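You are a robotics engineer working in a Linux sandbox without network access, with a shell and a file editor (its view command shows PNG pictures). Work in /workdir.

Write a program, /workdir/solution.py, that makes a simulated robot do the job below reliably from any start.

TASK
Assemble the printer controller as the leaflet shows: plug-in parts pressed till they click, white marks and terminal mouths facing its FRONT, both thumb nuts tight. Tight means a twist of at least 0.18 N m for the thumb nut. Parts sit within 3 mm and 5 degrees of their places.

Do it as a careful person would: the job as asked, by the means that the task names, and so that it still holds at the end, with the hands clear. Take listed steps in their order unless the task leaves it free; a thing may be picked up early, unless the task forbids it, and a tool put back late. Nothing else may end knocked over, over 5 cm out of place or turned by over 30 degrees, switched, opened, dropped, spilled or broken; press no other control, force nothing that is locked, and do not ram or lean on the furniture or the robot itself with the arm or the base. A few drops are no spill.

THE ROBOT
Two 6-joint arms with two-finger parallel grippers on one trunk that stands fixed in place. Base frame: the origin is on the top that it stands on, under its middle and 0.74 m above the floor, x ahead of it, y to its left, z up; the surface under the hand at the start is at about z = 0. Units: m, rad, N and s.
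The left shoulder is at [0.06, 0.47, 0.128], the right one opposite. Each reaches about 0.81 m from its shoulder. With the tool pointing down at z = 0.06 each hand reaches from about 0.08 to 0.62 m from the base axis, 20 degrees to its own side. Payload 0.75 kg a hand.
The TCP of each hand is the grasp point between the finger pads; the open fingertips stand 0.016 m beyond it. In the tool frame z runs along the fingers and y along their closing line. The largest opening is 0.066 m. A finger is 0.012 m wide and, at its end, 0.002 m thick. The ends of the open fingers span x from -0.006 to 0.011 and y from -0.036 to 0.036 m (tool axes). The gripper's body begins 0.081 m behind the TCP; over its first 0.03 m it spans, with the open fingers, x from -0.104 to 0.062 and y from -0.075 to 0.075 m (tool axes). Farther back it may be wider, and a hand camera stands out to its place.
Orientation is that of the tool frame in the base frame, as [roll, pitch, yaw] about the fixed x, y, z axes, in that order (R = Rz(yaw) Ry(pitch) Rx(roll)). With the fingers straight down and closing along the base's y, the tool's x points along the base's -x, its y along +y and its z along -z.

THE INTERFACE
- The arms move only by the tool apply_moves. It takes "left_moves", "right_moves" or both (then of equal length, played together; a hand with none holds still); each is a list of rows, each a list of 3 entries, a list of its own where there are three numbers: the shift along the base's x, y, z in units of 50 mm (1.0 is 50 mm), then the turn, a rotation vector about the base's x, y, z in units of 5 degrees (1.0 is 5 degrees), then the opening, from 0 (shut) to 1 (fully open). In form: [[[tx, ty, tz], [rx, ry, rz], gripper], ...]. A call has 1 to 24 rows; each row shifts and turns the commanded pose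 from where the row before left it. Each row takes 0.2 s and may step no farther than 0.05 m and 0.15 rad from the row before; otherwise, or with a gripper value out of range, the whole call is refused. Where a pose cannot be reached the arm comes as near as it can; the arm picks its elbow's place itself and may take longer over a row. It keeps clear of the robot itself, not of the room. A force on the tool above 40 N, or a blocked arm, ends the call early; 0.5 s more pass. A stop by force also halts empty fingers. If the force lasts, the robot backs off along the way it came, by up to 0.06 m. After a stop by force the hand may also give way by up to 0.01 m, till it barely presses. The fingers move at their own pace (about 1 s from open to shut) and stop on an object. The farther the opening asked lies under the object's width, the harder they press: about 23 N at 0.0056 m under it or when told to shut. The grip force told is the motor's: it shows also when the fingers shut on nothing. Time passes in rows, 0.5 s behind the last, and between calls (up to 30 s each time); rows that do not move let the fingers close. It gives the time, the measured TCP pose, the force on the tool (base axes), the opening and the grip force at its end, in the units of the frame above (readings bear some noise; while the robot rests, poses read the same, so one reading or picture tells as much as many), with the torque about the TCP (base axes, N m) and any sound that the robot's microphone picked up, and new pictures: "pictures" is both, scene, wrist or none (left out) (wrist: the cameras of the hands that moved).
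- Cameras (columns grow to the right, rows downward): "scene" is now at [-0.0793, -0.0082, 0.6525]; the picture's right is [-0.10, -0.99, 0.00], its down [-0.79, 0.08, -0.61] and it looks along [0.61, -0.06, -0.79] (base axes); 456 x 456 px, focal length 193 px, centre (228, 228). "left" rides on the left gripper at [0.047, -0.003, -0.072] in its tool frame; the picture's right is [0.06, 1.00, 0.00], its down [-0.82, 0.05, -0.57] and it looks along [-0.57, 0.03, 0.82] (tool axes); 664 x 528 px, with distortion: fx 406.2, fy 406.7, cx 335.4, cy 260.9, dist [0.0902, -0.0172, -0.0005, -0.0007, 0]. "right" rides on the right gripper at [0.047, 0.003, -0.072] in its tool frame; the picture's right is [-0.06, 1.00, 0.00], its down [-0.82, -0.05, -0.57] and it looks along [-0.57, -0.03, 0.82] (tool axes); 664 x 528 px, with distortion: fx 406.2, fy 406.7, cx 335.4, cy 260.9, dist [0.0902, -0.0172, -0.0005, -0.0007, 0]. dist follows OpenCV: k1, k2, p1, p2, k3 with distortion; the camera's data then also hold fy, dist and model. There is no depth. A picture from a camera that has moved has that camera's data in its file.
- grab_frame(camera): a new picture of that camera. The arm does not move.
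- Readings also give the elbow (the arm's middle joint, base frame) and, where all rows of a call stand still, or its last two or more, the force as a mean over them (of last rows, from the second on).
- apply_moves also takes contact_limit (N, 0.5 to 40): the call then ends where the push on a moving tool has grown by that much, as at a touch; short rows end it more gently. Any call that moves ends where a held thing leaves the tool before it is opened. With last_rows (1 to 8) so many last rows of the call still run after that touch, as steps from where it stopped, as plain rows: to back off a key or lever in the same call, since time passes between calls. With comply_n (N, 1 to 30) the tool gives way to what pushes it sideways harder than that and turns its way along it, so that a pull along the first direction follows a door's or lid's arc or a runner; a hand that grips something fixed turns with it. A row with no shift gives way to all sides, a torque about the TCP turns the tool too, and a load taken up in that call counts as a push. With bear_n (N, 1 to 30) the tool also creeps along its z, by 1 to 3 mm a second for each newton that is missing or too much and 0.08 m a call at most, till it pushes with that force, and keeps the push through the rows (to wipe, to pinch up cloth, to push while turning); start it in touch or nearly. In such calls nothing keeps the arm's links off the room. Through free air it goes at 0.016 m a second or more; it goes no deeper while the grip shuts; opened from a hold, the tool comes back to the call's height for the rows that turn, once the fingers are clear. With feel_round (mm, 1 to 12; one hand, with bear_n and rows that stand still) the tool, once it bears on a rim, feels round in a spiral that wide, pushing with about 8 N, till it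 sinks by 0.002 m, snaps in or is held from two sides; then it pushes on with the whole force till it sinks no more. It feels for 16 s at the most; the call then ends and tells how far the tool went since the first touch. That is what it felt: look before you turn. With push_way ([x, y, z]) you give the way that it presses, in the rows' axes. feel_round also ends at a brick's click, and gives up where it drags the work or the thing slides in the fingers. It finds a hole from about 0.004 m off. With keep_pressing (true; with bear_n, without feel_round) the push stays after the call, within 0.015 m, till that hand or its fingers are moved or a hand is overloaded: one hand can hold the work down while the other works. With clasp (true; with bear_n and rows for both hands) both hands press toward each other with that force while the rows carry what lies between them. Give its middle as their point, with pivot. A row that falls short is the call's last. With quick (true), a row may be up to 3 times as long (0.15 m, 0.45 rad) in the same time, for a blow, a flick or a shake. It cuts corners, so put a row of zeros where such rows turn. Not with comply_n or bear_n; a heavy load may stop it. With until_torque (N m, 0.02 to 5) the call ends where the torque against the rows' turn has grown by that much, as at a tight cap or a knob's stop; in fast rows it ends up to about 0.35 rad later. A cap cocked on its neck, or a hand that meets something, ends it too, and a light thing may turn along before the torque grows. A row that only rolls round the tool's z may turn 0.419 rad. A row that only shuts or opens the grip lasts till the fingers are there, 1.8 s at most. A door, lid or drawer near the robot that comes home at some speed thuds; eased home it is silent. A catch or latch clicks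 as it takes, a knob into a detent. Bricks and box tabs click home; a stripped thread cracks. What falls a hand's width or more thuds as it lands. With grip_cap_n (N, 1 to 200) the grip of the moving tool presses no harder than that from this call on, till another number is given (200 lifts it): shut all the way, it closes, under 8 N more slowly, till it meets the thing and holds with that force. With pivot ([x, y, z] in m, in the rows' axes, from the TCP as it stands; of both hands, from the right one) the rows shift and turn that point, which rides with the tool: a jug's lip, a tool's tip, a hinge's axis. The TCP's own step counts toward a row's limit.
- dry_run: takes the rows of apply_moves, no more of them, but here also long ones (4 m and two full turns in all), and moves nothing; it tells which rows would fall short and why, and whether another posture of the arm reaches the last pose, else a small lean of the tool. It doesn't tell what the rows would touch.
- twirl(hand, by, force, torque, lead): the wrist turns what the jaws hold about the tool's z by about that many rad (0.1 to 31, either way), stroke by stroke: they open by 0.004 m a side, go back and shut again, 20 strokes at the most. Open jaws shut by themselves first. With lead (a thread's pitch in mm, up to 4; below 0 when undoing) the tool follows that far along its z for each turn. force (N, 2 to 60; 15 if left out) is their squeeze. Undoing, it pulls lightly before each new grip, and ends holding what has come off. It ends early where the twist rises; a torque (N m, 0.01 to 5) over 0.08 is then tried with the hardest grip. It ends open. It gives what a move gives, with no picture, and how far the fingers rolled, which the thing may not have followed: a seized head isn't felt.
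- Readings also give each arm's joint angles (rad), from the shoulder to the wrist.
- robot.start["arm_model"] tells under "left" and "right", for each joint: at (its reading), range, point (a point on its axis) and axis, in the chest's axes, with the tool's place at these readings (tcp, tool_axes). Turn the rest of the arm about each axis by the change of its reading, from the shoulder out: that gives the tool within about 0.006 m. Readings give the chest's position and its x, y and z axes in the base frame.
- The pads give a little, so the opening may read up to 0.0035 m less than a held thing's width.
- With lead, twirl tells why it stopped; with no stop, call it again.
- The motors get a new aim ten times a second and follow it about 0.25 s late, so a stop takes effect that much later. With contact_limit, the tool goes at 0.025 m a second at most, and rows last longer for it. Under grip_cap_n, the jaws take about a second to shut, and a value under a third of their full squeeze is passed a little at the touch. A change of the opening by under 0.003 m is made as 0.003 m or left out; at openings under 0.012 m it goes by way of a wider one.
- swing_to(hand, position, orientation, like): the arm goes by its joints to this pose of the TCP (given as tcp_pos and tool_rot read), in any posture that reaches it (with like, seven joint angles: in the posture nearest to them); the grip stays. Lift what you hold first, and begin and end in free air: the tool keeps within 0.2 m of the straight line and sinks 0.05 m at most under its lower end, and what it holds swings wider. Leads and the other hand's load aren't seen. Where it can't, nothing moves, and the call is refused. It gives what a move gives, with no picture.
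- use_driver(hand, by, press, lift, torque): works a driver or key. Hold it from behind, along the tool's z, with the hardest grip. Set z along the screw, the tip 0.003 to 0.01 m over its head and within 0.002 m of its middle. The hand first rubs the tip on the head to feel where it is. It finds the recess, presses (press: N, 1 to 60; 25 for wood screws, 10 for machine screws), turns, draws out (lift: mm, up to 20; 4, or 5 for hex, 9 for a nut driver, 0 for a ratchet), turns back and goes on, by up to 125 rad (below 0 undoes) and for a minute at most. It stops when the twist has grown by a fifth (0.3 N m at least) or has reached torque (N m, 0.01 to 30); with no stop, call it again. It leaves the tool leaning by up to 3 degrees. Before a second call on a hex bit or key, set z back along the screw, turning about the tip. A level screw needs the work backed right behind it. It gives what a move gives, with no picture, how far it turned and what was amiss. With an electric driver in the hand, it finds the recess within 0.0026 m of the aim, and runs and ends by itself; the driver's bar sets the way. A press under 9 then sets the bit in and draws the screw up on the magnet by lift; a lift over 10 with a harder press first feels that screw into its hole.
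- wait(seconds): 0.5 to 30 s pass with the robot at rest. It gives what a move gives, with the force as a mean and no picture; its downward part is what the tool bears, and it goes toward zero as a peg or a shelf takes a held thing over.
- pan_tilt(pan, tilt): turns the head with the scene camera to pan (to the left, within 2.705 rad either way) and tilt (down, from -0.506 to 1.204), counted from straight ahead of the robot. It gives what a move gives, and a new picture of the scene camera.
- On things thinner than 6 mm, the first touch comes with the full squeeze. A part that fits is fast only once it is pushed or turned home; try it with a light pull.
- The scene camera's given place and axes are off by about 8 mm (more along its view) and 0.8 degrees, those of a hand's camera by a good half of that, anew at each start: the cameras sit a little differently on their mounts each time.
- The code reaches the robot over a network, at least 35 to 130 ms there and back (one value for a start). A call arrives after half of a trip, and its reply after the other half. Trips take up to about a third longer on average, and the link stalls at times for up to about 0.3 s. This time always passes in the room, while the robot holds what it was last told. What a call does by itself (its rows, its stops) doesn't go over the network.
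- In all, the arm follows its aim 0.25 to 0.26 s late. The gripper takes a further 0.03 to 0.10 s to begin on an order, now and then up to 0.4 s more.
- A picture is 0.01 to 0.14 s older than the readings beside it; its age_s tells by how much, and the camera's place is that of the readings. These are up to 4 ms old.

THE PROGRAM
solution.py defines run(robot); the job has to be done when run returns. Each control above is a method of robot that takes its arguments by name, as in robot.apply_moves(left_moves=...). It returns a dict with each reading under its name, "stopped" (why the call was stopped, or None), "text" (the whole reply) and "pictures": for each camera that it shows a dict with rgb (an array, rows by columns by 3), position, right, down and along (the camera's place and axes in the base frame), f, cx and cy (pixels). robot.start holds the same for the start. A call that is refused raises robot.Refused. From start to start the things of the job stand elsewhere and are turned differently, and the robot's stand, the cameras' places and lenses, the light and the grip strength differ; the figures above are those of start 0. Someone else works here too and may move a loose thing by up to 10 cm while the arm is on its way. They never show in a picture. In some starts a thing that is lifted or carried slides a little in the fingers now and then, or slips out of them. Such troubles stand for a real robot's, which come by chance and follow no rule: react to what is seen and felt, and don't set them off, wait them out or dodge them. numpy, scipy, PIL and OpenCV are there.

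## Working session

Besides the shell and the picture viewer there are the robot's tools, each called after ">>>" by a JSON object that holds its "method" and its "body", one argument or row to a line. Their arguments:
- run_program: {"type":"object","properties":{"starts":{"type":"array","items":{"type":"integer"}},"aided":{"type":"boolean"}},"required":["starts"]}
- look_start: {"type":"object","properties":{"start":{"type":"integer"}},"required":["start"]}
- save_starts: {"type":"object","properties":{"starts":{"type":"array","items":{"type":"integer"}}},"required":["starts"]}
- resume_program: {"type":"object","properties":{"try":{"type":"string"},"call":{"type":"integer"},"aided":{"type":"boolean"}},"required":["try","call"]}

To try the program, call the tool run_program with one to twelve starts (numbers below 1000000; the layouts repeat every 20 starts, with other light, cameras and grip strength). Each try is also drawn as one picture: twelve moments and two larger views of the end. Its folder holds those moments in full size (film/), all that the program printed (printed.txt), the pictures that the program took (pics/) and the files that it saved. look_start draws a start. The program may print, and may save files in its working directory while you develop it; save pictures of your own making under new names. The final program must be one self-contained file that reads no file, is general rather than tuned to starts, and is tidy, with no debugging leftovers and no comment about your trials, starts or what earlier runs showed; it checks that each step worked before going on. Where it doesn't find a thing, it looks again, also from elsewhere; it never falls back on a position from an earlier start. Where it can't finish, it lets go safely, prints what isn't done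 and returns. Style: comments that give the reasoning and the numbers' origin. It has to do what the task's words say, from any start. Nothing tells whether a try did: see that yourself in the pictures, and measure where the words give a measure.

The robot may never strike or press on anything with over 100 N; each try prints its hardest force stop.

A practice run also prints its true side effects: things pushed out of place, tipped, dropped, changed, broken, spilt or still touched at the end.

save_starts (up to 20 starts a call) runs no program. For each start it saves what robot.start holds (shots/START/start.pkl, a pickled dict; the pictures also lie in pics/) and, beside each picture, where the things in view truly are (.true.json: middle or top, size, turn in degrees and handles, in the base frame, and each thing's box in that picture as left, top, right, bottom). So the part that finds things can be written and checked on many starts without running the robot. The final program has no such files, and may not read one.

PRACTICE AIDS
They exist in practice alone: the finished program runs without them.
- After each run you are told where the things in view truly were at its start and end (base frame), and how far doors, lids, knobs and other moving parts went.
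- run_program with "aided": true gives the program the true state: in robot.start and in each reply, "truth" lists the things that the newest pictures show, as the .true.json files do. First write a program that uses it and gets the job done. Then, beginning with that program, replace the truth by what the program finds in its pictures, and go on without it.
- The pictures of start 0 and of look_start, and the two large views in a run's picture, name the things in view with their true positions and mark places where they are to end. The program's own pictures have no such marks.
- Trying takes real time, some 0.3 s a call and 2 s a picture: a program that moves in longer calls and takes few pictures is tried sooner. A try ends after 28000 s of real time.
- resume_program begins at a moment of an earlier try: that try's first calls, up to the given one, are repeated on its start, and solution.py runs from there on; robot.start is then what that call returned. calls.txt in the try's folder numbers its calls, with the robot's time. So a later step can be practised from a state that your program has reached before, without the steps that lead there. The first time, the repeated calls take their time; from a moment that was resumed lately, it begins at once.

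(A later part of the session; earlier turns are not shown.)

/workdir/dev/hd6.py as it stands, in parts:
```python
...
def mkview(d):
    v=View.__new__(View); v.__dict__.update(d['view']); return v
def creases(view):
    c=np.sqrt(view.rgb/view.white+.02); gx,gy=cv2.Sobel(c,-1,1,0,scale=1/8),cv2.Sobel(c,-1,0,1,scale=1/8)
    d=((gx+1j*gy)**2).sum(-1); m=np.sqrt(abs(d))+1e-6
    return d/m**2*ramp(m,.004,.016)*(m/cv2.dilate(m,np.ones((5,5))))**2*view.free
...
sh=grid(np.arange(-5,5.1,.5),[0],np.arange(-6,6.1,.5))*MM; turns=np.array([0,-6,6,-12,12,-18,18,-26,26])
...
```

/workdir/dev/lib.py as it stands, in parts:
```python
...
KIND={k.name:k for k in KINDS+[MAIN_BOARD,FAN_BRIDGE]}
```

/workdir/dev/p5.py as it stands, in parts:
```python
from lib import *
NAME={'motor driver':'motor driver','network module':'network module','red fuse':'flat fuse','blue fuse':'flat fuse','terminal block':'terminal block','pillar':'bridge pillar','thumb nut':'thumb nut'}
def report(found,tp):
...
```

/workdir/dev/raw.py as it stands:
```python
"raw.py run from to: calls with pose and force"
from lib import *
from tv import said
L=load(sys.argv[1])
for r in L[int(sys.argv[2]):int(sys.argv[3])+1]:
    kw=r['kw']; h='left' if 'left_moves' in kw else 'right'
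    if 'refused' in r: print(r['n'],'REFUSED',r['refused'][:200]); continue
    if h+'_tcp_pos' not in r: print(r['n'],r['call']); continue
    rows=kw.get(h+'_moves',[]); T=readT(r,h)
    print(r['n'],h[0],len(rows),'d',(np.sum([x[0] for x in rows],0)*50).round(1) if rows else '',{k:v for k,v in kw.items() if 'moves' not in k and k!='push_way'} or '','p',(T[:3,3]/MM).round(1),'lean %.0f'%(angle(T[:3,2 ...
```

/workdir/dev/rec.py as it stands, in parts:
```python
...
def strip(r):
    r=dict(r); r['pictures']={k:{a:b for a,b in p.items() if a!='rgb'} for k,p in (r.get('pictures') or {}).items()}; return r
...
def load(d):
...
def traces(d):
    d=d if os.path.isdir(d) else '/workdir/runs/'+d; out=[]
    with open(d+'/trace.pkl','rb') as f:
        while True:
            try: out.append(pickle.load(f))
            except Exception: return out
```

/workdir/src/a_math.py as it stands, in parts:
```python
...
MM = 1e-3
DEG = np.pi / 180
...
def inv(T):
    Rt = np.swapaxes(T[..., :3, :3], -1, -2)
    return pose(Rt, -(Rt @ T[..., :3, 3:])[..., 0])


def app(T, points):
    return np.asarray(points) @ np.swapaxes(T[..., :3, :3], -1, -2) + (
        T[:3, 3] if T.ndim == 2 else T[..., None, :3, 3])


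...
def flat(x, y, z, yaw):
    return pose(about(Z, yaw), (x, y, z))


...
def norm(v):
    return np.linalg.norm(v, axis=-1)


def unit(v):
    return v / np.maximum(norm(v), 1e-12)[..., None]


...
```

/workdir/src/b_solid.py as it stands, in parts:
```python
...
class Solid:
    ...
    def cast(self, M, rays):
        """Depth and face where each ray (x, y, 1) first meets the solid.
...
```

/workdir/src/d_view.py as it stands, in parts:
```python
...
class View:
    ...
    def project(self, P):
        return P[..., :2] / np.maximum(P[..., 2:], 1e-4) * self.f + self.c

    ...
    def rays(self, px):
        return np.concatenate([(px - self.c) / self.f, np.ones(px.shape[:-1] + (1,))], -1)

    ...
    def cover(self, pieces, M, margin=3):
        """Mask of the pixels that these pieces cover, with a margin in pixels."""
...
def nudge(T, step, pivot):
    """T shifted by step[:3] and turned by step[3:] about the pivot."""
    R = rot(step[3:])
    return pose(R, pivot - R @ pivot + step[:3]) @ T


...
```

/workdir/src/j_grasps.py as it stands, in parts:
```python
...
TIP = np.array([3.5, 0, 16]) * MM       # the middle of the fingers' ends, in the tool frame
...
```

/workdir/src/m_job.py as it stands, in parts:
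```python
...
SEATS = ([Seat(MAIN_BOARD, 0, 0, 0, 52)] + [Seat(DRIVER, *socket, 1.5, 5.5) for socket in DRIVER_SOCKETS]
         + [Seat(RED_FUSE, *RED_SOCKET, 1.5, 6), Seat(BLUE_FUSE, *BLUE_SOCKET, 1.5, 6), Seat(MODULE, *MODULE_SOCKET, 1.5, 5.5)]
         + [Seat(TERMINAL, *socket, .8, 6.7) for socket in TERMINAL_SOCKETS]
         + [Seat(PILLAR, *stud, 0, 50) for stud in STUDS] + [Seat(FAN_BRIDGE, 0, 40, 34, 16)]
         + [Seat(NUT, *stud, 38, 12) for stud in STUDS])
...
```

```bash
cd /workdir/dev; python tv.py 025_start10 488 848 | grep -v -E "chassis|found|stock|rejected" | cut -c1-150 | head -120; cat tt.py
```

```text
488 ckpt 7 1030.2
488 seat 7 blue fuse
495 move blue fuse right via cost 8.5 tilt 92 lean 5/0 w 18.5 gap 3.5 tip [ 1  0 11] y [0 1 0] z [-1.  0. -0.]
499 before [-0.3 0.2 0.3 | -1 0 -1] a 0.84 n 183 
505 gripped 18.0 of 18.5 [-0.3  0.2  0.1]
508 held [-0.3 -0.1 0.0 | -0 0 0] a 0.78 n 123 w 18.0
511 held [-0.0 0.1 0.0 | -0 -0 0] a 0.73 n 127 w 18.0
524 move blue fuse right final cost 6.1 tilt 90 lean 52/38 w 18.5 gap 3.5 tip [-3  0 12] y [ 0 -1  0] z [ 0.6  0.  -0.8]
527 before [0.1 -0.1 0.1 | -1 0 0] a 0.82 n 128 
532 gripped 17.7 of 18.5 [ 0.  -0.5  0.2]
535 held [4.2 -0.3 3.7 | -0 16 0] a 0.87 n 109 w 17.7
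538 held [0.1 -0.1 -0.1 | 0 0 -0] a 0.93 n 109 w 17.7
542 held [-0.4 0.4 5.4 | -0 7 -0] a 0.86 n 109 w 17.7
546 held [2.2 0.5 5.0 | -0 14 -0] a 0.86 n 102 w 17.7
556 hover [0.0 -0.2 6.2 | 1 8 2] 
558 borne [-4.1 2.4 -6.5 | 1 1 -0] 
559 pressed [-13.0 3.4 -26.1 | 2 2 -0] 
560 pressed [-13.2 3.6 -26.1 | 2 2 -0] 
561 after [-11.9 1.4 -25.9 | 1 2 -0] 
593 move blue fuse right via cost 8.7 tilt 110 lean 10/16 w 18.5 gap 3.5 tip [ 0  0 16] y [0 1 0] z [-0.9  0.   0.5]
597 before [-0.1 -0.4 0.0 | 0 0 1] a 0.76 n 212 
604 gripped 18.0 of 18.5 [ 1.  -0.6 -0.6]
607 held [0.5 0.0 -0.3 | -0 -1 0] a 0.72 n 104 w 18.0
610 held [0.3 0.0 -0.4 | 0 -0 -0] a 0.83 n 104 w 18.0
625 move blue fuse right final cost 6.2 tilt 90 lean 53/38 w 18.5 gap 3.5 tip [-3  0 12] y [ 0 -1  0] z [ 0.6  0.  -0.8]
628 before [0.1 -0.3 0.0 | -1 0 0] a 0.95 n 128 
635 gripped 17.7 of 18.5 [-0.5  0.2  0.2]
638 held [0.5 0.0 0.2 | 0 -0 -0] a 0.81 n 68 w 17.7
641 held [-0.0 0.1 -0.0 | 0 -1 0] a 0.94 n 51 w 17.7
645 held [4.1 -0.3 3.3 | -0 16 0] a 0.94 n 108 w 17.7
650 held [-0.4 -0.4 5.5 | 0 7 -0] a 0.89 n 109 w 17.7
660 hover [-0.1 -0.1 7.8 | 0 4 1] 
661 borne [0.9 -0.0 2.3 | -0 -0 -0] 
662 pressed [-13.0 4.4 -11.8 | 2 2 -0] 
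663 pressed [-13.3 4.6 -11.8 | 2 3 -0] 
664 after [-7.2 2.6 -12.5 | 1 1 -0] 
672 result [-1.2 -1.2 -2.9 | -0 7 -0] a 0.51
672 move blue fuse right final cost 0.7 tilt 8 lean 0/7 w 18.5 gap 3.5 tip [ 0  0 12] y [0 1 0] z [ 0.1  0.  -1. ]
672 trouble no clear way for the right arm
697 move blue fuse right via cost 8.8 tilt 111 lean 6/1 w 18.5 gap 3.5 tip [-2  0 11] y [0 1 0] z [-1.   0.   0.3]
701 before [-0.1 -0.0 0.0 | -0 -0 -0] a 0.57 n 192 
706 gripped 17.7 of 18.5 [-0.5 -0.4 -0.1]
709 held [-1.9 -0.1 2.3 | 0 -15 -0] a 0.69 n 131 w 17.7
712 held [-0.1 -0.3 0.3 | -0 1 0] a 0.66 n 107 w 17.7
725 move blue fuse right final cost 6.0 tilt 87 lean 50/38 w 18.5 gap 3.5 tip [-3  0 12] y [ 0 -1  0] z [ 0.6  0.  -0.8]
729 before [-0.1 -0.3 0.4 | 0 -1 0] a 0.83 n 128 
735 gripped 17.7 of 18.5 [-0.1 -0.4 -0.6]
738 held [-0.0 -0.0 -0.1 | 0 -1 -0] a 0.89 n 65 w 17.7
741 held [-0.1 -0.0 -0.1 | 0 -1 -0] a 0.84 n 61 w 17.7
745 held [4.7 -0.2 1.9 | 0 16 -0] a 0.87 n 107 w 17.7
754 held [0.1 -0.0 -0.1 | 0 0 -0] a 0.76 n 107 w 17.7
764 hover [-0.7 0.7 7.9 | 1 11 2] 
765 borne [4.4 0.4 -0.9 | 1 -1 -0] 
773 result [-0.3 -0.6 -0.8 | -0 -1 3] a 0.39
773 trouble the blue fuse is not in its seat
795 move blue fuse left final cost 6.0 tilt 72 lean 35/37 w 18.5 gap 3.5 tip [-3  0 12] y [0 1 0] z [ 0.6  0.  -0.8]
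800 before [-0.3 0.5 0.2 | -1 0 -1] a 0.80 n 184 
804 gripped 18.0 of 18.5 [-0.  -0.8  0.1]
807 held [-0.5 -0.4 -0.1 | 0 0 -0] a 0.75 n 111 w 18.0
810 held [0.0 -0.1 -0.0 | 0 1 -0] a 0.66 n 121 w 18.0
813 held [0.0 -0.1 -0.0 | 0 1 -0] a 0.71 n 125 w 18.0
814 hover [0.3 0.1 8.4 | -0 -0 -0] 
816 borne [0.6 0.4 4.4 | -0 -0 0] 
817 borne [-0.4 0.4 1.2 | 0 -1 1] the left tool went since the first touch: [-0.0005, 0.0015, -0.0033]
825 result [1.6 -0.6 -3.2 | 1 -0 -0] a 0.43
825 move blue fuse right final cost 0.4 tilt 1 lean 7/7 w 5.4 gap 3.5 tip [ 0  3 12] y [-1  0  0] z [ 0.   0.1 -1. ]
830 before [0.2 -0.2 -0.1 | -0 -0 -0] a 0.39 n 98 
836 gripped 4.3 of 5.4 [-0.  -0.7 -0.7]
837 pressed [0.4 0.2 -4.6 | 1 -2 179] 
838 pressed [0.1 0.4 -4.7 | 1 -2 179] 
847 result [0.2 -1.5 0.7 | 1 -1 -1] a 0.72
848 ckpt 8 1802.5
848 seat 8 network module
"tt.py run name from to: truth of a kind of part in the chassis's frame (mm from the board's top middle)"
from lib import *
def rel(L,name,lo,hi):
    last=None; ch=None
    for r in L[:hi+1]:
        for u in r.get('truth',[]):
            if 'chassis' in u['name']: ch=u
        if r['n']<lo: continue
        s=[]
        for u in r.get('truth',[]):
            if name in u['name']:
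                C=flat(*ch['centre'][:2],.025,ch['yaw']*DEG); p=app(inv(C),np.array(u['centre']))/MM
                if (abs(p[:2])<[125,90]).all() or os.environ.get('ALL'): s.append('(%.0f %.0f %.0f) foot %.0f yaw %.0f tilt %.0f'%(*p,u['foot_top_z'][0]/MM-25,(u['yaw']-ch['yaw']+180)%360-180,u['tilt']))
        if s and s!=last: print(r['n'],' ; '.join(s),'| ch %.0f %.0f %.0f'%(ch['centre'][0]/MM,ch['centre'][1]/MM,ch['yaw'])); last=s
if __name__=='__main__': rel(load(sys.argv[1]),sys.argv[2],int(sys.argv[3]),int(sys.argv[4]))
```

```bash
cd /workdir/dev; python tt.py 025_start10 fuse 812 848; python raw.py 025_start10 813 840 | cut -c1-170; cat > t8.py <<'E'
from lib import *
for d in sorted(glob.glob('/workdir/runs/02*')):
    try: L=load(d); tr=traces(d)
    except Exception: continue
    mv=[t for t in tr if t['kind']=='move']
    for r in L:
        h=[l for l in r.get('text','').splitlines() if l.startswith('heard')]
        m=[t for t in mv if t['n']<r['n']]
        if h and m and 'fuse' in m[-1]['name']: print(d[14:],r['n'],m[-1]['name'],h,{k:v for k,v in r['kw'].items() if 'moves' not in k})
E
python t8.py | cut -c1-150
```

```text
812 (46 -3 11) foot 1 yaw -180 tilt 0 ; (73 -2 22) foot 13 yaw 177 tilt 4 | ch 344 -1 -90
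813 (46 -3 11) foot 1 yaw -180 tilt 0 ; (73 -2 22) foot 12 yaw 177 tilt 4 | ch 344 -1 -90
814 (46 -3 11) foot 1 yaw -180 tilt 0 ; (73 -3 20) foot 10 yaw 177 tilt 4 | ch 344 -1 -90
815 (47 -2 11) foot 1 yaw -180 tilt 0 ; (74 -2 17) foot 7 yaw 178 tilt 5 | ch 344 -1 -90
816 (47 -2 11) foot 1 yaw -180 tilt 0 ; (74 -2 16) foot 6 yaw 178 tilt 5 | ch 344 -1 -90
817 (45 -2 11) foot 1 yaw -180 tilt 0 ; (73 -2 14) foot 4 yaw -180 tilt 5 | ch 344 -1 -90
818 (45 -3 11) foot 1 yaw -180 tilt 0 ; (72 -3 14) foot 4 yaw -180 tilt 10 | ch 344 -1 -90
820 (45 -3 11) foot 1 yaw -179 tilt 4 ; (72 -4 14) foot 3 yaw 179 tilt 11 | ch 344 -1 -90
821 (45 -3 11) foot 1 yaw -180 tilt 5 ; (72 -4 14) foot 3 yaw 179 tilt 11 | ch 344 -1 -90
834 (45 -3 11) foot 1 yaw -180 tilt 5 ; (72 -4 14) foot 3 yaw 179 tilt 10 | ch 344 -1 -90
836 (46 -3 11) foot 1 yaw -180 tilt 5 ; (75 -4 14) foot 3 yaw 179 tilt 9 | ch 344 -1 -90
837 (45 -2 11) foot 1 yaw -180 tilt 4 ; (73 -3 12) foot 1 yaw 179 tilt 9 | ch 344 -1 -90
838 (44 -2 11) foot 1 yaw -180 tilt 3 ; (73 -3 12) foot 1 yaw 179 tilt 9 | ch 344 -1 -90
839 (46 -2 11) foot 1 yaw -180 tilt 3 ; (74 -4 12) foot 2 yaw 179 tilt 9 | ch 344 -1 -90
840 (46 -3 12) foot 2 yaw -180 tilt 3 ; (74 -4 14) foot 3 yaw 179 tilt 9 | ch 344 -1 -90
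841 (46 -3 11) foot 1 yaw -180 tilt 3 ; (74 -4 12) foot 2 yaw 179 tilt 9 | ch 344 -1 -90
813 l 1 d [0. 0. 0.] {'pictures': 'wrist'} p [340.9 -66.6  64. ] lean 38 F [-1  1  2] w 18.0 
814 l 2 d [-0.5  0.2 -2.3]  p [340.2 -66.6  61.7] lean 38 F [-1  1  3] w 18.0 
815 l 6 d [ 0.1  0.  -6.8]  p [340.7 -66.8  58.6] lean 38 F [-2  3  4] w 18.0 
816 l 6 d [0. 0. 0.] {'bear_n': 5} p [340.5 -66.9  57.7] lean 38 F [-3  6  8] w 18.0 
817 l 5 d [0. 0. 0.] {'bear_n': 5, 'feel_round': 2.5} p [340.3 -65.4  54.3] lean 39 F [ 0  1 10] w 17.7 the left tool went since the first touch: [-0.0005, 0.0015, -0.003
818 l 2 d [ 1.  -1.2 16.2]  p [339.3 -63.9  54.2] lean 38 F [ 0 -2 -2] w 17.7 
819 l 1 d [0. 0. 0.]  p [338.4 -62.9  53.4] lean 38 F [ 4 -5  0] w 21.7 
820 l 4 d [-3.2  8.8 13.8]  p [334.5 -54.9  56.3] lean 37 F [  7 -11  -4] w 21.7 
821 l 5 d [ 0.4 -0.5 26.9]  p [332.6 -52.5  76.8] lean 36 F [ 0 -1 -7] w 21.7 
822 l 15 d [ 2.6 -7.7 10. ]  p [338.4 -60.7 105.1] lean 20 F [-8 14 -3] w 65.7 
823 l 1 d [0. 0. 0.] {'pictures': 'wrist'} p [338.4 -60.8 105.2] lean 20 F [-8 14 -2] w 65.7 
824 l 14 d [-29.7 -23.2 -11.9]  p [308.7 -85.1  92.4] lean 27 F [-4 19 -2] w 65.7 
825 l 1 d [0. 0. 0.] {'pictures': 'wrist'} p [308.7 -85.2  92.4] lean 27 F [-5 18 -3] w 65.7 
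826 l 22 d [134.3 337.1 136.6]  p [446.2 246.6 227.5] lean 13 F [10 -7  3] w 65.7 
827 l 21 d [-145.5  220.6   14.6]  p [299.4 470.  251.7] lean 1 F [7 0 3] w 65.7 
828 r 24 d [ 79.6 178.3 -28.4]  p [ 378.  -291.3  220.4] lean 3 F [-3 -2  0] w 11.8 
829 r 23 d [ -35.9  225.1 -138.7]  p [341.8 -67.2  80.5] lean 4 F [-6 -9  0] w 11.8 
830 r 1 d [0. 0. 0.] {'pictures': 'wrist'} p [341.9 -67.1  80.5] lean 4 F [-6 -8  0] w 11.8 
831 r 6 d [ -2.8  -5.2 -22.7]  p [341.5 -69.8  60.9] lean 4 F [1 2 4] w 11.8 
832 r 2 d [-0.9 -0.6  8.1]  p [340.2 -70.7  60.8] lean 4 F [5 8 0] w 11.8 
833 r 2 d [-0.6 -0.8  0.4]  p [339.5 -72.1  59.6] lean 5 F [ 5  9 -1] w 11.8 
834 r 3 d [ -2.   -0.1 -14.2]  p [339.3 -72.4  56. ] lean 4 F [0 1 3] w 11.8 
835 r 4 d [-1.6  0.6 -6.4]  p [337.6 -72.6  48.9] lean 4 F [0 0 3] w 11.8 
836 r 1 d [0. 0. 0.]  p [337.3 -72.5  48.7] lean 4 F [-1 -2  3] w 4.3 
837 r 12 d [0. 0. 0.] {'bear_n': 28} p [338.2 -70.8  47.1] lean 4 F [-5 -7 29] w 4.3 
838 r 12 d [0. 0. 0.] {'bear_n': 28} p [338.3 -70.5  47. ] lean 3 F [-5 -6 29] w 4.3 
839 r 5 d [0. 0. 0.] {'bear_n': 2} p [338.  -72.1  47.4] lean 4 F [-4 -6  2] w 4.3 
840 r 2 d [0.9 1.2 8.8]  p [337.8 -72.   48.5] lean 4 F [-2 -3 -4] w 4.3 
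025_start1 821 red fuse ['heard: snap'] {'bear_n': 28, 'push_way': [0, 0, -1]}
025_start10 476 red fuse ['heard: snap'] {}
025_start13 637 red fuse ['heard: snap'] {'bear_n': 28, 'push_way': [0, 0, -1]}
025_start13 1035 blue fuse ['heard: thud'] {}
025_start8 929 red fuse ['heard: snap'] {'bear_n': 28, 'push_way': [0, 0, -1]}
```

```bash
cd /workdir/dev; cat > fin.py <<'E'
"fin.py run-prefix: last truth of all things near the chassis, in its frame"
from lib import *
for run in sys.argv[1:]:
  for d in sorted(glob.glob('/workdir/runs/'+run+'*')):
    L=load(d); ch=None; seen={}
    for r in L:
        for u in r.get('truth',[]):
            if 'chassis' in u['name']: ch=u
        for u in r.get('truth',[]):
            if ch is None: continue
            C=flat(*ch['centre'][:2],.025,ch['yaw']*DEG); p=app(inv(C),np.array(u['centre']))/MM
            for k,s in enumerate(SEATS):
                if s.kind.name.split()[-1] in u['name'].replace('bridge pillar','pillar') and norm(p[:2]-s.on_board[:2,3]/MM)<6 and abs(u['foot_top_z'][0]/MM-25-s.on_board[2,3]/MM)<8:
                    seen[k]='%d:%+.0f/t%d'%(k,u['foot_top_z'][0]/MM-25-s.on_board[2,3]/MM,u['tilt'])+('' if s.kind.round else '/y%d'%((u['yaw']-ch['yaw']+90)%180-90))
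    print(d[14:],' '.join(seen[k] for k in sorted(seen)))
E
python fin.py 025; python tt.py 025_start10 fuse 470 490;  python tt.py 025_start8 fuse 905 940;  python tt.py 025_start13 fuse 620 648
```

```text
025_start1 0:-2/t0/y0 1:-0/t0/y0 2:-0/t1/y-1 3:-0/t0/y0 4:-0/t0/y0 5:-0/t0/y0 6:-0/t0/y0 7:+2/t61/y-2 8:-0/t1/y-2 9:+0/t0/y0 10:+0/t0/y0 11:+0/t0/y0 13:+0/t0 14:+0/t0 15:-0/t0/y0 16:+0/t0 17:+0/t0
025_start10 0:-2/t0/y0 1:-0/t0/y-1 2:-0/t0/y-1 3:-0/t1/y-2 4:-0/t0/y-2 5:-0/t0/y-1 6:-0/t0/y0 7:-0/t10/y-1 8:-0/t0/y0 9:+0/t0/y0 11:+0/t0/y0 12:+0/t0/y0 13:+0/t0 15:-3/t1/y0 16:+0/t0
025_start13 0:-2/t0/y0 1:-0/t0/y1 2:-0/t0/y-1 3:-0/t0/y0 4:-0/t0/y0 5:-0/t0/y2 6:-0/t1/y2 7:+2/t2/y0 8:-0/t0/y0 9:+0/t0/y0 10:+0/t0/y0 11:+0/t0/y0 12:+0/t0/y0 13:+0/t0 14:+0/t0 15:-0/t0/y0
025_start2 0:-2/t0/y0 1:-0/t0/y0 2:-0/t0/y-2 3:-0/t1/y0 4:-0/t0/y0 5:+0/t2/y-1 6:+4/t80/y-2 7:+6/t90/y-78 8:-0/t2/y0 9:+0/t0/y0 10:+0/t0/y0 11:+0/t0/y0 12:+0/t0/y0 13:+0/t0 14:+0/t0 15:-0/t0/y0 16:+4/t0
025_start4 
025_start8 0:-2/t0/y0 1:-0/t0/y-1 2:-0/t0/y0 3:-0/t0/y0 4:+0/t1/y0 5:+0/t1/y-1 6:-0/t0/y1 7:+6/t90/y-87 8:-0/t0/y0 9:+0/t0/y0 10:+0/t0/y0 11:+0/t0/y0 12:+0/t0/y0 13:+0/t0 14:+0/t0 15:-0/t0/y0
470 (43 -3 15) foot 5 yaw 178 tilt 14 | ch 344 1 -90
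471 (42 -3 15) foot 5 yaw 178 tilt 16 | ch 344 1 -90
473 (42 -3 15) foot 5 yaw 177 tilt 16 | ch 344 1 -90
475 (43 -3 15) foot 5 yaw 177 tilt 15 | ch 344 1 -90
476 (45 -2 11) foot 1 yaw -180 tilt 4 | ch 345 1 -90
477 (45 -2 11) foot 1 yaw -180 tilt 1 | ch 345 1 -90
478 (45 -2 11) foot 1 yaw -179 tilt 1 | ch 345 1 -90
479 (46 -1 11) foot 1 yaw -179 tilt 0 | ch 345 2 -90
480 (45 -1 12) foot 3 yaw -179 tilt 1 | ch 345 2 -90
481 (46 -2 11) foot 1 yaw -179 tilt 0 | ch 345 2 -90
482 (46 -1 11) foot 1 yaw -179 tilt 0 | ch 345 2 -90
907 (45 -14 63) foot 53 yaw 178 tilt 5 | ch 348 54 -89
908 (45 -13 63) foot 53 yaw 178 tilt 5 | ch 348 54 -89
909 (47 -2 20) foot 10 yaw 179 tilt 4 | ch 348 54 -89
911 (48 0 17) foot 7 yaw -180 tilt 4 | ch 348 54 -89
913 (47 -2 14) foot 4 yaw -179 tilt 1 | ch 348 54 -89
914 (46 -3 14) foot 4 yaw -179 tilt 2 | ch 348 54 -89
915 (46 -2 14) foot 4 yaw -179 tilt 3 | ch 348 54 -89
928 (46 -2 14) foot 4 yaw -178 tilt 1 | ch 348 54 -89
929 (47 -1 10) foot 1 yaw -179 tilt 0 | ch 348 54 -89
930 (47 -1 11) foot 1 yaw -179 tilt 0 | ch 348 54 -89
931 (46 -2 13) foot 4 yaw -178 tilt 1 | ch 348 54 -89
932 (46 -2 11) foot 1 yaw -178 tilt 1 | ch 348 54 -89
620 (47 0 12) foot 1 yaw -180 tilt 9 | ch 353 -22 80
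636 (47 0 12) foot 1 yaw -178 tilt 9 | ch 353 -22 80
637 (45 -2 10) foot 1 yaw -178 tilt 0 | ch 353 -22 80
638 (46 -1 11) foot 1 yaw -178 tilt 1 | ch 353 -22 80
639 (46 -1 12) foot 2 yaw -178 tilt 1 | ch 353 -22 80
640 (46 -1 11) foot 1 yaw -178 tilt 2 | ch 353 -22 80
641 (46 -1 11) foot 1 yaw -178 tilt 1 | ch 353 -22 80
```

```bash
cd /workdir/dev; cat > tro.py <<'E'
"tro.py run-prefix: the troubles, by seat"
from lib import *
import collections
for run in sys.argv[1:]:
  for d in sorted(glob.glob('/workdir/runs/'+run+'*')):
    tr=traces(d); k=None; C=collections.defaultdict(list)
    for t in tr:
        if t['kind']=='seat': k=t['k']
        if t['kind']=='trouble': C[k,t['text'].replace('the ','').strip()[-60:]].append(t['n'])
    print(d[14:]); [print('   ',k,x,n[:6],'+%d'%(len(n)-6) if len(n)>6 else '') for (k,x),n in C.items()]
E
python tro.py 025
```

```text
025_start1
    6 red fuse is not in its seat [468, 668] 
    6 red fuse cannot be seated as it is held [545, 767] 
    6 chassis is not where it was [724] 
    7 blue fuse cannot be seated as it is held [928, 1041, 1169] 
    7 no clear way for right arm [936, 1301] 
    7 ngs are from after stop); commanded pose is now measured one [948, 963] 
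    7 fingers missed blue fuse [1131, 1273] 
    7 HOPELESS blue fuse could not be seated [1301] 
    9 ngs are from after stop); commanded pose is now measured one [1396] 
    9 d): held thing left tool; commanded pose is now measured one [1406] 
    11 right arm was stopped: out of reach [1594] 
    12 right arm was stopped: out of reach [1706, 1733, 1760, 1792, 1821, 1848] +8
    12 HOPELESS terminal block could not be seated [2115] 
025_start10
    6 red fuse has turned in fingers [412] 
    7 chassis is not where it was [569] 
    7 no clear way for right arm [672] 
    7 blue fuse is not in its seat [773] 
    9 right arm was stopped: out of reach [933] 
    9 terminal block has turned in fingers [975] 
    10 terminal block has turned in fingers [1130, 1175, 1642] 
    10 ngs are from after stop); commanded pose is now measured one [1272, 1366, 1421, 1502, 1557] 
    10 HOPELESS terminal block could not be seated [1694] 
    12 terminal block has turned in fingers [1830] 
    14 there is no way to take pillar [2100, 2122, 2146, 2175, 2197, 2221] +8
    14 HOPELESS pillar could not be seated [2414] 
025_start13
    6 chassis is not where it was [452] 
    7 blue fuse cannot be seated as it is held [706, 772] 
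    7 d): held thing left tool; commanded pose is now measured one [707, 1035] 
    7 fingers missed blue fuse [878, 961] 
    7 HOPELESS blue fuse could not be seated [1126] 
    12 terminal block has turned in fingers [1522, 1589, 1662] 
025_start2
    6 fingers missed red fuse [545, 728] 
    6 red fuse has turned in fingers [584, 774] 
    6 red fuse is not where it was [612, 1525] 
    6 right arm was stopped: out of reach [1303] 
    6 HOPELESS red fuse could not be seated [2035] 
    7 fingers missed blue fuse [2153] 
    7 no clear way for right arm [2178, 2204, 2229, 2253, 2278, 2303] +3
    7 blue fuse is not in its seat [2480] 
    7 HOPELESS blue fuse could not be seated [2480] 
    11 terminal block cannot be seated as it is held [2797] 
    11 ngs are from after stop); commanded pose is now measured one [2816] 
    16 fingers missed thumb nut [3264] 
    16 ngs are from after stop); commanded pose is now measured one [3351, 3395, 3552, 3671, 3729, 3789] 
    16 thumb nut cannot be seated as it is held [3481, 3616] 
    16 d): held thing left tool; commanded pose is now measured one [3834] 
    16 right arm was stopped: out of reach [3857, 3884] 
    16 HOPELESS thumb nut could not be seated [3884] 
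    17 right arm was stopped: out of reach [3912, 3939, 3964, 3993, 4019, 4047] +8
    17 HOPELESS thumb nut could not be seated [4265] 
025_start4
    None p}")
<run_path>.Trouble: right arm was stopped: out of reach [76] 
025_start8
    0 ngs are from after stop); commanded pose is now measured one [136] 
    5 motor driver has turned in fingers [438, 614] 
    6 fingers missed red fuse [841] 
    7 blue fuse is not in its seat [1017] 
    7 blue fuse is not where it was [1174] 
    7 blue fuse cannot be seated as it is held [1230] 
    7 fingers missed blue fuse [1324] 
    7 no clear way for right arm [1352, 1378, 1405, 1429, 1453] 
    9 right arm was stopped: out of reach [1642] 
    10 right arm was stopped: out of reach [1783] 
    10 terminal block has turned in fingers [1859] 
    11 right arm was stopped: out of reach [1951] 
    12 right arm was stopped: out of reach [2080] 
    14 left arm was stopped: out of reach [2263] 
    16 fingers missed thumb nut [2610] 
    16 thumb nut does not go in [2727, 2813, 2977, 3080, 3329, 3563] 
    16 thumb nut cannot be seated as it is held [2884, 3175, 3237, 3416, 3468] 
    16 HOPELESS thumb nut could not be seated [3563] 
    17 fingers missed thumb nut [3798] 
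    17 right arm was stopped: out of reach [3817, 3840, 3868, 3894, 3917, 3940] +7
    17 HOPELESS thumb nut could not be seated [4114] 
```

```bash
cd /workdir/dev; for a in "025_start2 2170 2205" "025_start8 1345 1380" "025_start1 1295 1302" "025_start1 1698 1735"; do python tv.py $a | grep -v -E "chassis|found|rejected" | cut -c1-170 | head -8; echo; done; python raw.py 025_start1 1705 1706; python - <<'E'
from lib import *
L=load('025_start1'); print(L[1706]['text'].splitlines()[-3:]); L=load('025_start2'); print(L[3912]['text'].splitlines()[-3:])
import re,collections
C=collections.Counter()
for d in sorted(glob.glob('/workdir/runs/0*')):
    try: L=load(d)
    except Exception: continue
    for r in L:
        if r['call']=='dry_run' and C['dry']<2: C['dry']+=1; print(d,{k:v for k,v in r.items() if k not in('kw','pictures')})
E
```

```text
2171 stock 5 term 411,17,21 t96 w0.36 a0.66 l0.0; term 416,55,17 t90 w0.21 a0.50 l0.0; red  240,-7,12 t90 w0.64 a0.83 l0.5; blue 352,-84,28 t94 w0.52 a0.80 l0.6; netw 314
2178 stock 3 blue 352,-85,28 t90 w1.00 a0.77 l0.6
2178 move blue fuse right via cost 9.2 tilt 90 lean 0/0 w 18.5 gap 3.5 tip [ 1  0 13] y [ 0 -1  0] z [-1.  0. -0.]
2178 trouble no clear way for the right arm
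2196 stock 6 red  240,-7,12 t91 w0.45 a0.84 l0.3; blue 352,-84,28 t90 w0.63 a0.76 l0.6; netw 314,-160,13 t0 w0.09 a0.73 l0.9; pill 400,-194,9 t0 w0.78 a0.83 l1.0
2204 stock 3 blue 352,-84,28 t91 w0.57 a0.70 l0.6
2204 move blue fuse right via cost 9.4 tilt 91 lean 2/0 w 18.5 gap 3.5 tip [ 1  0 11] y [0 1 0] z [-1.  0. -0.]
2204 trouble no clear way for the right arm

1345 stock 6 blue 350,-41,28 t89 w0.36 a0.74 l0.7; netw 449,-62,11 t2 w0.57 a0.74 l0.7; pill 331,-132,10 t0 w0.71 a0.82 l1.0
1352 stock 3 blue 350,-41,28 t91 w0.64 a0.76 l0.7
1352 move blue fuse right via cost 9.1 tilt 91 lean 7/8 w 18.5 gap 3.5 tip [ 1  0 10] y [0 1 0] z [-1.   0.   0.1]
1352 trouble no clear way for the right arm
1371 stock 6 blue 350,-40,28 t80 w0.47 a0.64 l0.3; netw 449,-62,11 t0 w0.45 a0.67 l0.7; pill 330,-132,10 t0 w0.71 a0.85 l1.0
1378 stock 3 blue 350,-41,28 t87 w0.37 a0.70 l0.2
1378 move blue fuse right via cost 9.0 tilt 87 lean 11/8 w 18.5 gap 3.5 tip [ 1  0 10] y [0 1 0] z [-1.   0.   0.1]
1378 trouble no clear way for the right arm

1301 stock 3 blue 336,-104,28 t89 w0.74 a0.77 l0.7
1301 move blue fuse right via cost 9.4 tilt 89 lean 9/8 w 18.5 gap 3.5 tip [ 1  0 10] y [0 1 0] z [-1.   0.   0.1]
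1301 trouble no clear way for the right arm
1301 trouble HOPELESS the blue fuse could not be seated

1705 stock 3 term 250,-362,15 t90 w1.16 a0.73 l0.3
1705 move terminal block right via cost 4.2 tilt 90 lean 53/37 w 17.5 gap 3.5 tip [ 0  0 10] y [-1  0  0] z [-0.  -0.6 -0.8]
1706 trouble the right arm was stopped: out of reach
1724 stock 5 term 250,-362,16 t90 w1.28 a0.82 l0.4
1731 stock 3 term 250,-362,15 t90 w1.21 a0.71 l0.3
1731 move terminal block right via cost 4.3 tilt 90 lean 53/37 w 17.5 gap 3.5 tip [ 0  0 10] y [-1  0  0] z [-0.  -0.6 -0.8]
1733 trouble the right arm was stopped: out of reach

1705 r 1 d [0. 0. 0.] {'pictures': 'wrist'} p [ 230.1 -354.3   66.5] lean 5 F [-3 -4 -2] w 65.9 |: 3, the hardest at 40 N
1706 r 17 d [-24.8   7.7 -20. ]  p [ 216.8 -338.4   58.2] lean 53 F [0 2 4] w 24.7 right hand out of reach, approached as far as the arm can: row 16 (row
['chest axes: [[1.0, 0.0, 0.0], [0.0, 1.0, 0.0], [0.0, 0.0, 1.0]]', 'head pan, tilt: [-0.002, 1.052]', 'stops so far: 3, the hardest at 40 N']
['chest axes: [[1.0, 0.0, 0.0], [0.0, 1.0, 0.0], [0.0, 0.0, 1.0]]', 'head pan, tilt: [0.002, 1.051]', 'stops so far: 8, the hardest at 46 N']
```

```bash
cd /workdir/dev; cat > hd8.py <<'E'
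from hd6 import *
def sup0(view,E,P,normal):
    px=view.project(P); n2=np.conj((normal@[1,1j])**2); u,v=np.moveaxis(np.clip(px+.5,0,view.size-1).astype(int),-1,0)
    return np.maximum((E[v,u]*n2).real,0).sum(-1)/(len(normal)+10)
H=pickle.load(open('held4.pkl','rb')); ref={}; it=iter(H)
for d in V:
    kind=KIND[d['name']]; solid=kind.solid
    if norm(d['err'])>.02: continue
    h=next(it); v=mkview(d); E=creases(v); key=d['run'],d['ng']; S=sh@v.T[:3,:3]; C=[]
    if key in ref:
        P,n=ref[key]; C=[sup0(v,E,app(inv(v.T)@nudge(d['H0'],np.r_[0,0,0,0,turn*DEG,0],TIP-.004*Z),P)+S[:,None],n) for turn in turns]
    else:
        M=inv(v.T)@d['H0']; vv,uu=np.nonzero(v.cover(kind.pieces,M,2)&(abs(E)>.85)); k=slice(None,None,len(uu)//300+1); vv,uu=vv[k],uu[k]; rays=v.rays(np.c_[uu,vv].astype(float)); depth,face=solid.cast(M,rays)
        depth=np.where(face<0,app(M,kind.middle)[2],depth); w=np.sqrt(E[vv,uu]); ref[key]=(app(inv(M),rays*depth[:,None]),unit(np.c_[w.real,w.imag]))
    h['C']=np.array(C)
pickle.dump(H,open('held5.pkl','wb'))
E
python hd8.py; cat > hd9.py <<'E'
from hd6 import *
H=[d for d in pickle.load(open('held5.pkl','rb')) if len(d['B'])]
for w in ((.5,.5,0),(.5,0,.5),(.3,0,.7),(.3,.35,.35)):
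    G=[];N=[];Bd=[]
    for d in H:
        sc=w[0]*d['A']+w[1]*d['B']+w[2]*d['C']; near=sc[0,norm(sh)<=1.2*MM].max(); tot=sc-.012*norm(sh)/MM-.004*abs(turns)[:,None]; j,k=np.unravel_index(tot.argmax(),tot.shape)
        gain=tot[j,k]-near
        if norm(d['moved'])<.0017 and d['dt']<4 and norm(d['err'])<.002: G.append(gain); N.append((near,d['name'][:5]))
        elif norm(d['moved'])>.0023 or d['dt']>6: Bd.append('%s %s dt%.0f n%.2f g%.2f s%.2f %s %d'%(d['name'][:4],(d['moved']/MM).round()[[0,2]].astype(int),d['dt'],near,gain,sc[j,k],(sh[k]/MM)[[0,2]],turns[j]))
    print(w,len(G),np.sort(G)[-5:],[('%.2f'%a,b) for a,b in sorted(N)[:7]])
    if w==(.3,0,.7): print('\n'.join(Bd))
    else: print(' '.join(x.split()[-6 if False else 0]+':'+[y for y in x.split() if y[0]=='g'][0] for x in Bd))
E
python hd9.py
```

```text
(0.5, 0.5, 0) 213 [0.01 0.03 0.03 0.03 0.04] [('0.38', 'termi'), ('0.38', 'termi'), ('0.38', 'red f'), ('0.39', 'red f'), ('0.44', 'termi'), ('0.45', 'blue '), ('0.45', 'blue ')]
moto:g-0.01 blue:g-0.01 blue:g0.00 blue:g-0.01 blue:g-0.00 blue:g-0.01 blue:g0.00 blue:g-0.00 blue:g-0.01 blue:g-0.01 blue:g-0.00 blue:g-0.01 main:g0.16 main:g0.16 moto:g-0.01 moto:g-0.00 red:g-0.01 red:g-0.01 red:g-0.01 blue:g-0.01 blue:g-0.01 blue:g0.00 blue:g-0.01 blue:g0.00 blue:g0.00 term:g0.12 term:g0.15 term:g-0.01 term:g0.02 term:g0.10 term:g0.04 term:g0.01 term:g0.01 term:g-0.01 moto:g-0.00 moto:g-0.00 blue:g-0.00 blue:g0.22 netw:g0.00 netw:g0.00 term:g0.00 term:g-0.01 term:g-0.01 term:g-0.01 term:g0.02 moto:g-0.01 moto:g0.03 moto:g0.04 moto:g-0.01 moto:g-0.01 moto:g-0.01 red:g0.00 blue:g-0.01 blue:g-0.01 blue:g-0.01 blue:g-0.01 blue:g-0.01 blue:g-0.01 blue:g0.00 term:g0.01 term:g0.00 term:g-0.00 term:g0.12 term:g-0.00 term:g-0.01 pill:g-0.01 pill:g-0.01 main:g0.02 blue:g-0.01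 netw:g0.00 term:g0.04 term:g-0.00 term:g0.00
(0.5, 0, 0.5) 213 [0.03 0.03 0.03 0.04 0.06] [('0.30', 'termi'), ('0.32', 'termi'), ('0.34', 'red f'), ('0.37', 'red f'), ('0.38', 'termi'), ('0.39', 'termi'), ('0.40', 'termi')]
moto:g0.01 blue:g-0.01 blue:g0.00 blue:g-0.01 blue:g-0.01 blue:g-0.00 blue:g0.00 blue:g-0.01 blue:g-0.00 blue:g-0.01 blue:g0.00 blue:g-0.01 main:g0.15 main:g0.15 moto:g0.00 moto:g-0.00 red:g-0.01 red:g-0.01 red:g-0.01 blue:g-0.01 blue:g-0.01 blue:g0.00 blue:g0.00 blue:g0.00 blue:g0.00 term:g0.28 term:g0.30 term:g0.00 term:g0.01 term:g0.07 term:g0.02 term:g0.02 term:g0.11 term:g0.00 moto:g-0.01 moto:g-0.01 blue:g-0.01 blue:g0.22 netw:g-0.00 netw:g-0.00 term:g0.04 term:g0.00 term:g-0.01 term:g-0.01 term:g0.00 moto:g0.00 moto:g0.01 moto:g0.05 moto:g0.00 moto:g0.00 moto:g0.00 red:g0.00 blue:g0.00 blue:g-0.01 blue:g0.00 blue:g-0.01 blue:g0.00 blue:g0.00 blue:g-0.00 term:g0.00 term:g0.00 term:g0.00 term:g0.11 term:g0.00 term:g0.00 pill:g0.00 pill:g0.00 main:g0.01 blue:g-0.01 netw:g0.00 term:g0.04 term:g0.00 term:g0.00
(0.3, 0, 0.7) 213 [0.04 0.04 0.05 0.05 0.09] [('0.29', 'termi'), ('0.30', 'termi'), ('0.35', 'red f'), ('0.37', 'termi'), ('0.39', 'termi'), ('0.39', 'red f'), ('0.39', 'termi')]
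moto [0 2] dt1 n0.56 g0.02 s0.60 [0.  2.5] 0
blue [ 0 -1] dt0 n0.32 g-0.01 s0.32 [0.  0.5] 0
blue [ 0 -1] dt1 n0.40 g0.00 s0.40 [0. 0.] 0
blue [ 0 -1] dt0 n0.38 g-0.01 s0.38 [ 0.5 -0.5] 0
blue [ 0 -1] dt0 n0.32 g-0.01 s0.31 [0.  0.5] 0
blue [ 0 -1] dt0 n0.37 g-0.00 s0.37 [0. 0.] 0
blue [ 0 -1] dt0 n0.37 g0.00 s0.37 [0. 0.] 0
blue [ 0 -1] dt0 n0.23 g-0.00 s0.32 [-1.5  5. ] -6
blue [0 3] dt1 n0.42 g-0.01 s0.42 [1.  0.5] 0
blue [0 0] dt10 n0.46 g-0.01 s0.46 [ 0.5 -0.5] 0
blue [ 0 -1] dt10 n0.50 g0.00 s0.50 [0. 0.] 0
blue [0 0] dt18 n0.33 g-0.01 s0.33 [-0.5  1. ] 0
main [1 5] dt0 n0.24 g0.15 s0.45 [0.  4.5] 0
main [1 5] dt0 n0.23 g0.16 s0.45 [0.  4.5] 0
moto [2 0] dt0 n0.67 g0.00 s0.67 [0. 0.] 0
moto [2 0] dt0 n0.64 g0.00 s0.64 [0. 0.] 0
red  [-1  2] dt0 n0.63 g-0.01 s0.64 [-1.   1.5] 0
red  [0 2] dt1 n0.54 g-0.01 s0.54 [-0.5  0.5] 0
red  [0 3] dt1 n0.52 g-0.01 s0.52 [-0.5  0.5] 0
blue [-2  0] dt2 n0.63 g-0.01 s0.63 [-0.5  1. ] 0
blue [ 2 -1] dt0 n0.52 g0.00 s0.52 [0. 0.] 0
blue [ 2 -1] dt0 n0.64 g0.00 s0.64 [0. 0.] 0
blue [ 2 -2] dt1 n0.66 g0.00 s0.66 [0. 0.] 0
blue [-2  0] dt2 n0.68 g0.00 s0.68 [0. 0.] 0
blue [ 1 -1] dt2 n0.70 g0.00 s0.70 [0. 0.] 0
term [1 2] dt0 n0.29 g0.34 s0.64 [1.5 0.5] 0
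term [1 2] dt1 n0.32 g0.35 s0.69 [1.5 0.5] 0
term [-2 -2] dt1 n0.65 g0.00 s0.65 [0. 0.] 0
term [ 0 -4] dt0 n0.24 g0.01 s0.29 [ 0.5 -3.5] 0
term [-1 -3] dt1 n0.28 g0.05 s0.37 [ 0.  -3.5] 0
term [ 0 -2] dt10 n0.35 g0.02 s0.41 [-0.5 -1. ] -6
term [-2  2] dt1 n0.39 g0.06 s0.49 [-2.   2.5] 0
term [0 2] dt1 n0.43 g0.16 s0.63 [-0.5  3. ] 0
term [ 2 -1] dt1 n0.67 g0.00 s0.67 [0. 0.] 0
moto [-2  0] dt0 n0.66 g-0.01 s0.66 [-0.5  1. ] 0
moto [-2  0] dt0 n0.65 g-0.01 s0.65 [-0.5  1. ] 0
blue [0 0] dt2 n0.75 g-0.01 s0.74 [0. 0.] 0
blue [1 3] dt2 n0.33 g0.23 s0.60 [0.5 3.5] 0
netw [1 2] dt2 n0.48 g0.00 s0.51 [0.  2.5] 0
netw [1 2] dt2 n0.47 g-0.00 s0.50 [0.  2.5] 0
term [2 1] dt3 n0.39 g0.04 s0.47 [-1.  3.] 0
term [1 2] dt1 n0.55 g0.00 s0.55 [0. 0.] 0
term [1 1] dt1 n0.54 g-0.01 s0.54 [0.  0.5] 0
term [-1  1] dt2 n0.58 g-0.01 s0.61 [-1.5  2.5] 0
term [ 1 -2] dt1 n0.51 g0.00 s0.51 [0. 0.] 0
moto [-2  0] dt0 n0.57 g0.00 s0.57 [0. 0.] 0
moto [ 0 -1] dt0 n0.39 g0.01 s0.46 [ 0.  -0.5] -12
moto [0 0] dt0 n0.43 g0.03 s0.53 [ 0.5 -1.5] -12
moto [-2 -1] dt1 n0.65 g0.00 s0.65 [0. 0.] 0
moto [-2 -1] dt1 n0.63 g0.00 s0.63 [0. 0.] 0
moto [-1 -1] dt0 n0.65 g0.00 s0.65 [0. 0.] 0
red  [ 0 -1] dt11 n0.70 g0.00 s0.70 [0. 0.] 0
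blue [1 1] dt1 n0.68 g0.00 s0.68 [0. 0.] 0
blue [1 1] dt1 n0.63 g-0.01 s0.63 [ 0.5 -1. ] 0
blue [0 0] dt1 n0.63 g0.00 s0.63 [0. 0.] 0
blue [ 0 -1] dt3 n0.60 g-0.00 s0.59 [0. 0.] 0
blue [0 1] dt0 n0.71 g0.00 s0.71 [0. 0.] 0
blue [1 1] dt0 n0.71 g0.00 s0.71 [0. 0.] 0
blue [0 1] dt0 n0.68 g-0.01 s0.68 [-0.5  1. ] 0
term [1 1] dt1 n0.49 g0.00 s0.49 [0. 0.] 0
term [-1 -1] dt0 n0.60 g0.00 s0.60 [0. 0.] 0
term [-1  0] dt0 n0.54 g0.00 s0.54 [0. 0.] 0
term [-2 -9] dt3 n0.16 g0.16 s0.42 [-1. -6.] -6
term [0 1] dt1 n0.73 g0.00 s0.73 [0. 0.] 0
term [-2  0] dt1 n0.52 g0.00 s0.52 [0. 0.] 0
pill [-3  0] dt0 n0.55 g0.00 s0.55 [0. 0.] 0
pill [-2  0] dt0 n0.55 g0.00 s0.55 [0. 0.] 0
main [-2 -6] dt25 n0.13 g0.01 s0.17 [-3.  -0.5] 0
blue [ 2 -1] dt1 n0.65 g-0.01 s0.65 [-0.5  1. ] 0
netw [2 0] dt1 n0.79 g0.00 s0.79 [0. 0.] 0
term [-1  1] dt0 n0.52 g0.00 s0.52 [0. 0.] 0
term [2 1] dt1 n0.65 g0.00 s0.65 [0. 0.] 0
term [0 1] dt0 n0.67 g0.00 s0.67 [0. 0.] 0
(0.3, 0.35, 0.35) 213 [0.   0.01 0.01 0.02 0.05] [('0.31', 'termi'), ('0.33', 'termi'), ('0.39', 'red f'), ('0.40', 'red f'), ('0.41', 'termi'), ('0.42', 'termi'), ('0.44', 'termi')]
moto:g-0.00 blue:g-0.01 blue:g0.00 blue:g-0.01 blue:g-0.01 blue:g0.00 blue:g0.00 blue:g-0.01 blue:g-0.01 blue:g-0.01 blue:g-0.00 blue:g-0.01 main:g0.16 main:g0.17 moto:g0.00 moto:g0.00 red:g-0.01 red:g-0.01 red:g-0.01 blue:g-0.01 blue:g0.00 blue:g0.00 blue:g0.00 blue:g0.00 blue:g0.00 term:g0.26 term:g0.28 term:g0.00 term:g0.01 term:g0.07 term:g0.03 term:g0.03 term:g0.10 term:g0.00 moto:g-0.01 moto:g-0.01 blue:g-0.00 blue:g0.22 netw:g0.00 netw:g0.00 term:g0.02 term:g0.00 term:g-0.01 term:g-0.01 term:g0.00 moto:g0.00 moto:g0.01 moto:g0.01 moto:g0.00 moto:g0.00 moto:g0.00 red:g0.00 blue:g0.00 blue:g-0.01 blue:g0.00 blue:g-0.01 blue:g0.00 blue:g0.00 blue:g-0.00 term:g0.00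 term:g0.00 term:g0.00 term:g0.16 term:g0.00 term:g0.00 pill:g0.00 pill:g0.00 main:g0.01 blue:g-0.01 netw:g0.00 term:g0.00 term:g0.00 term:g0.00
```

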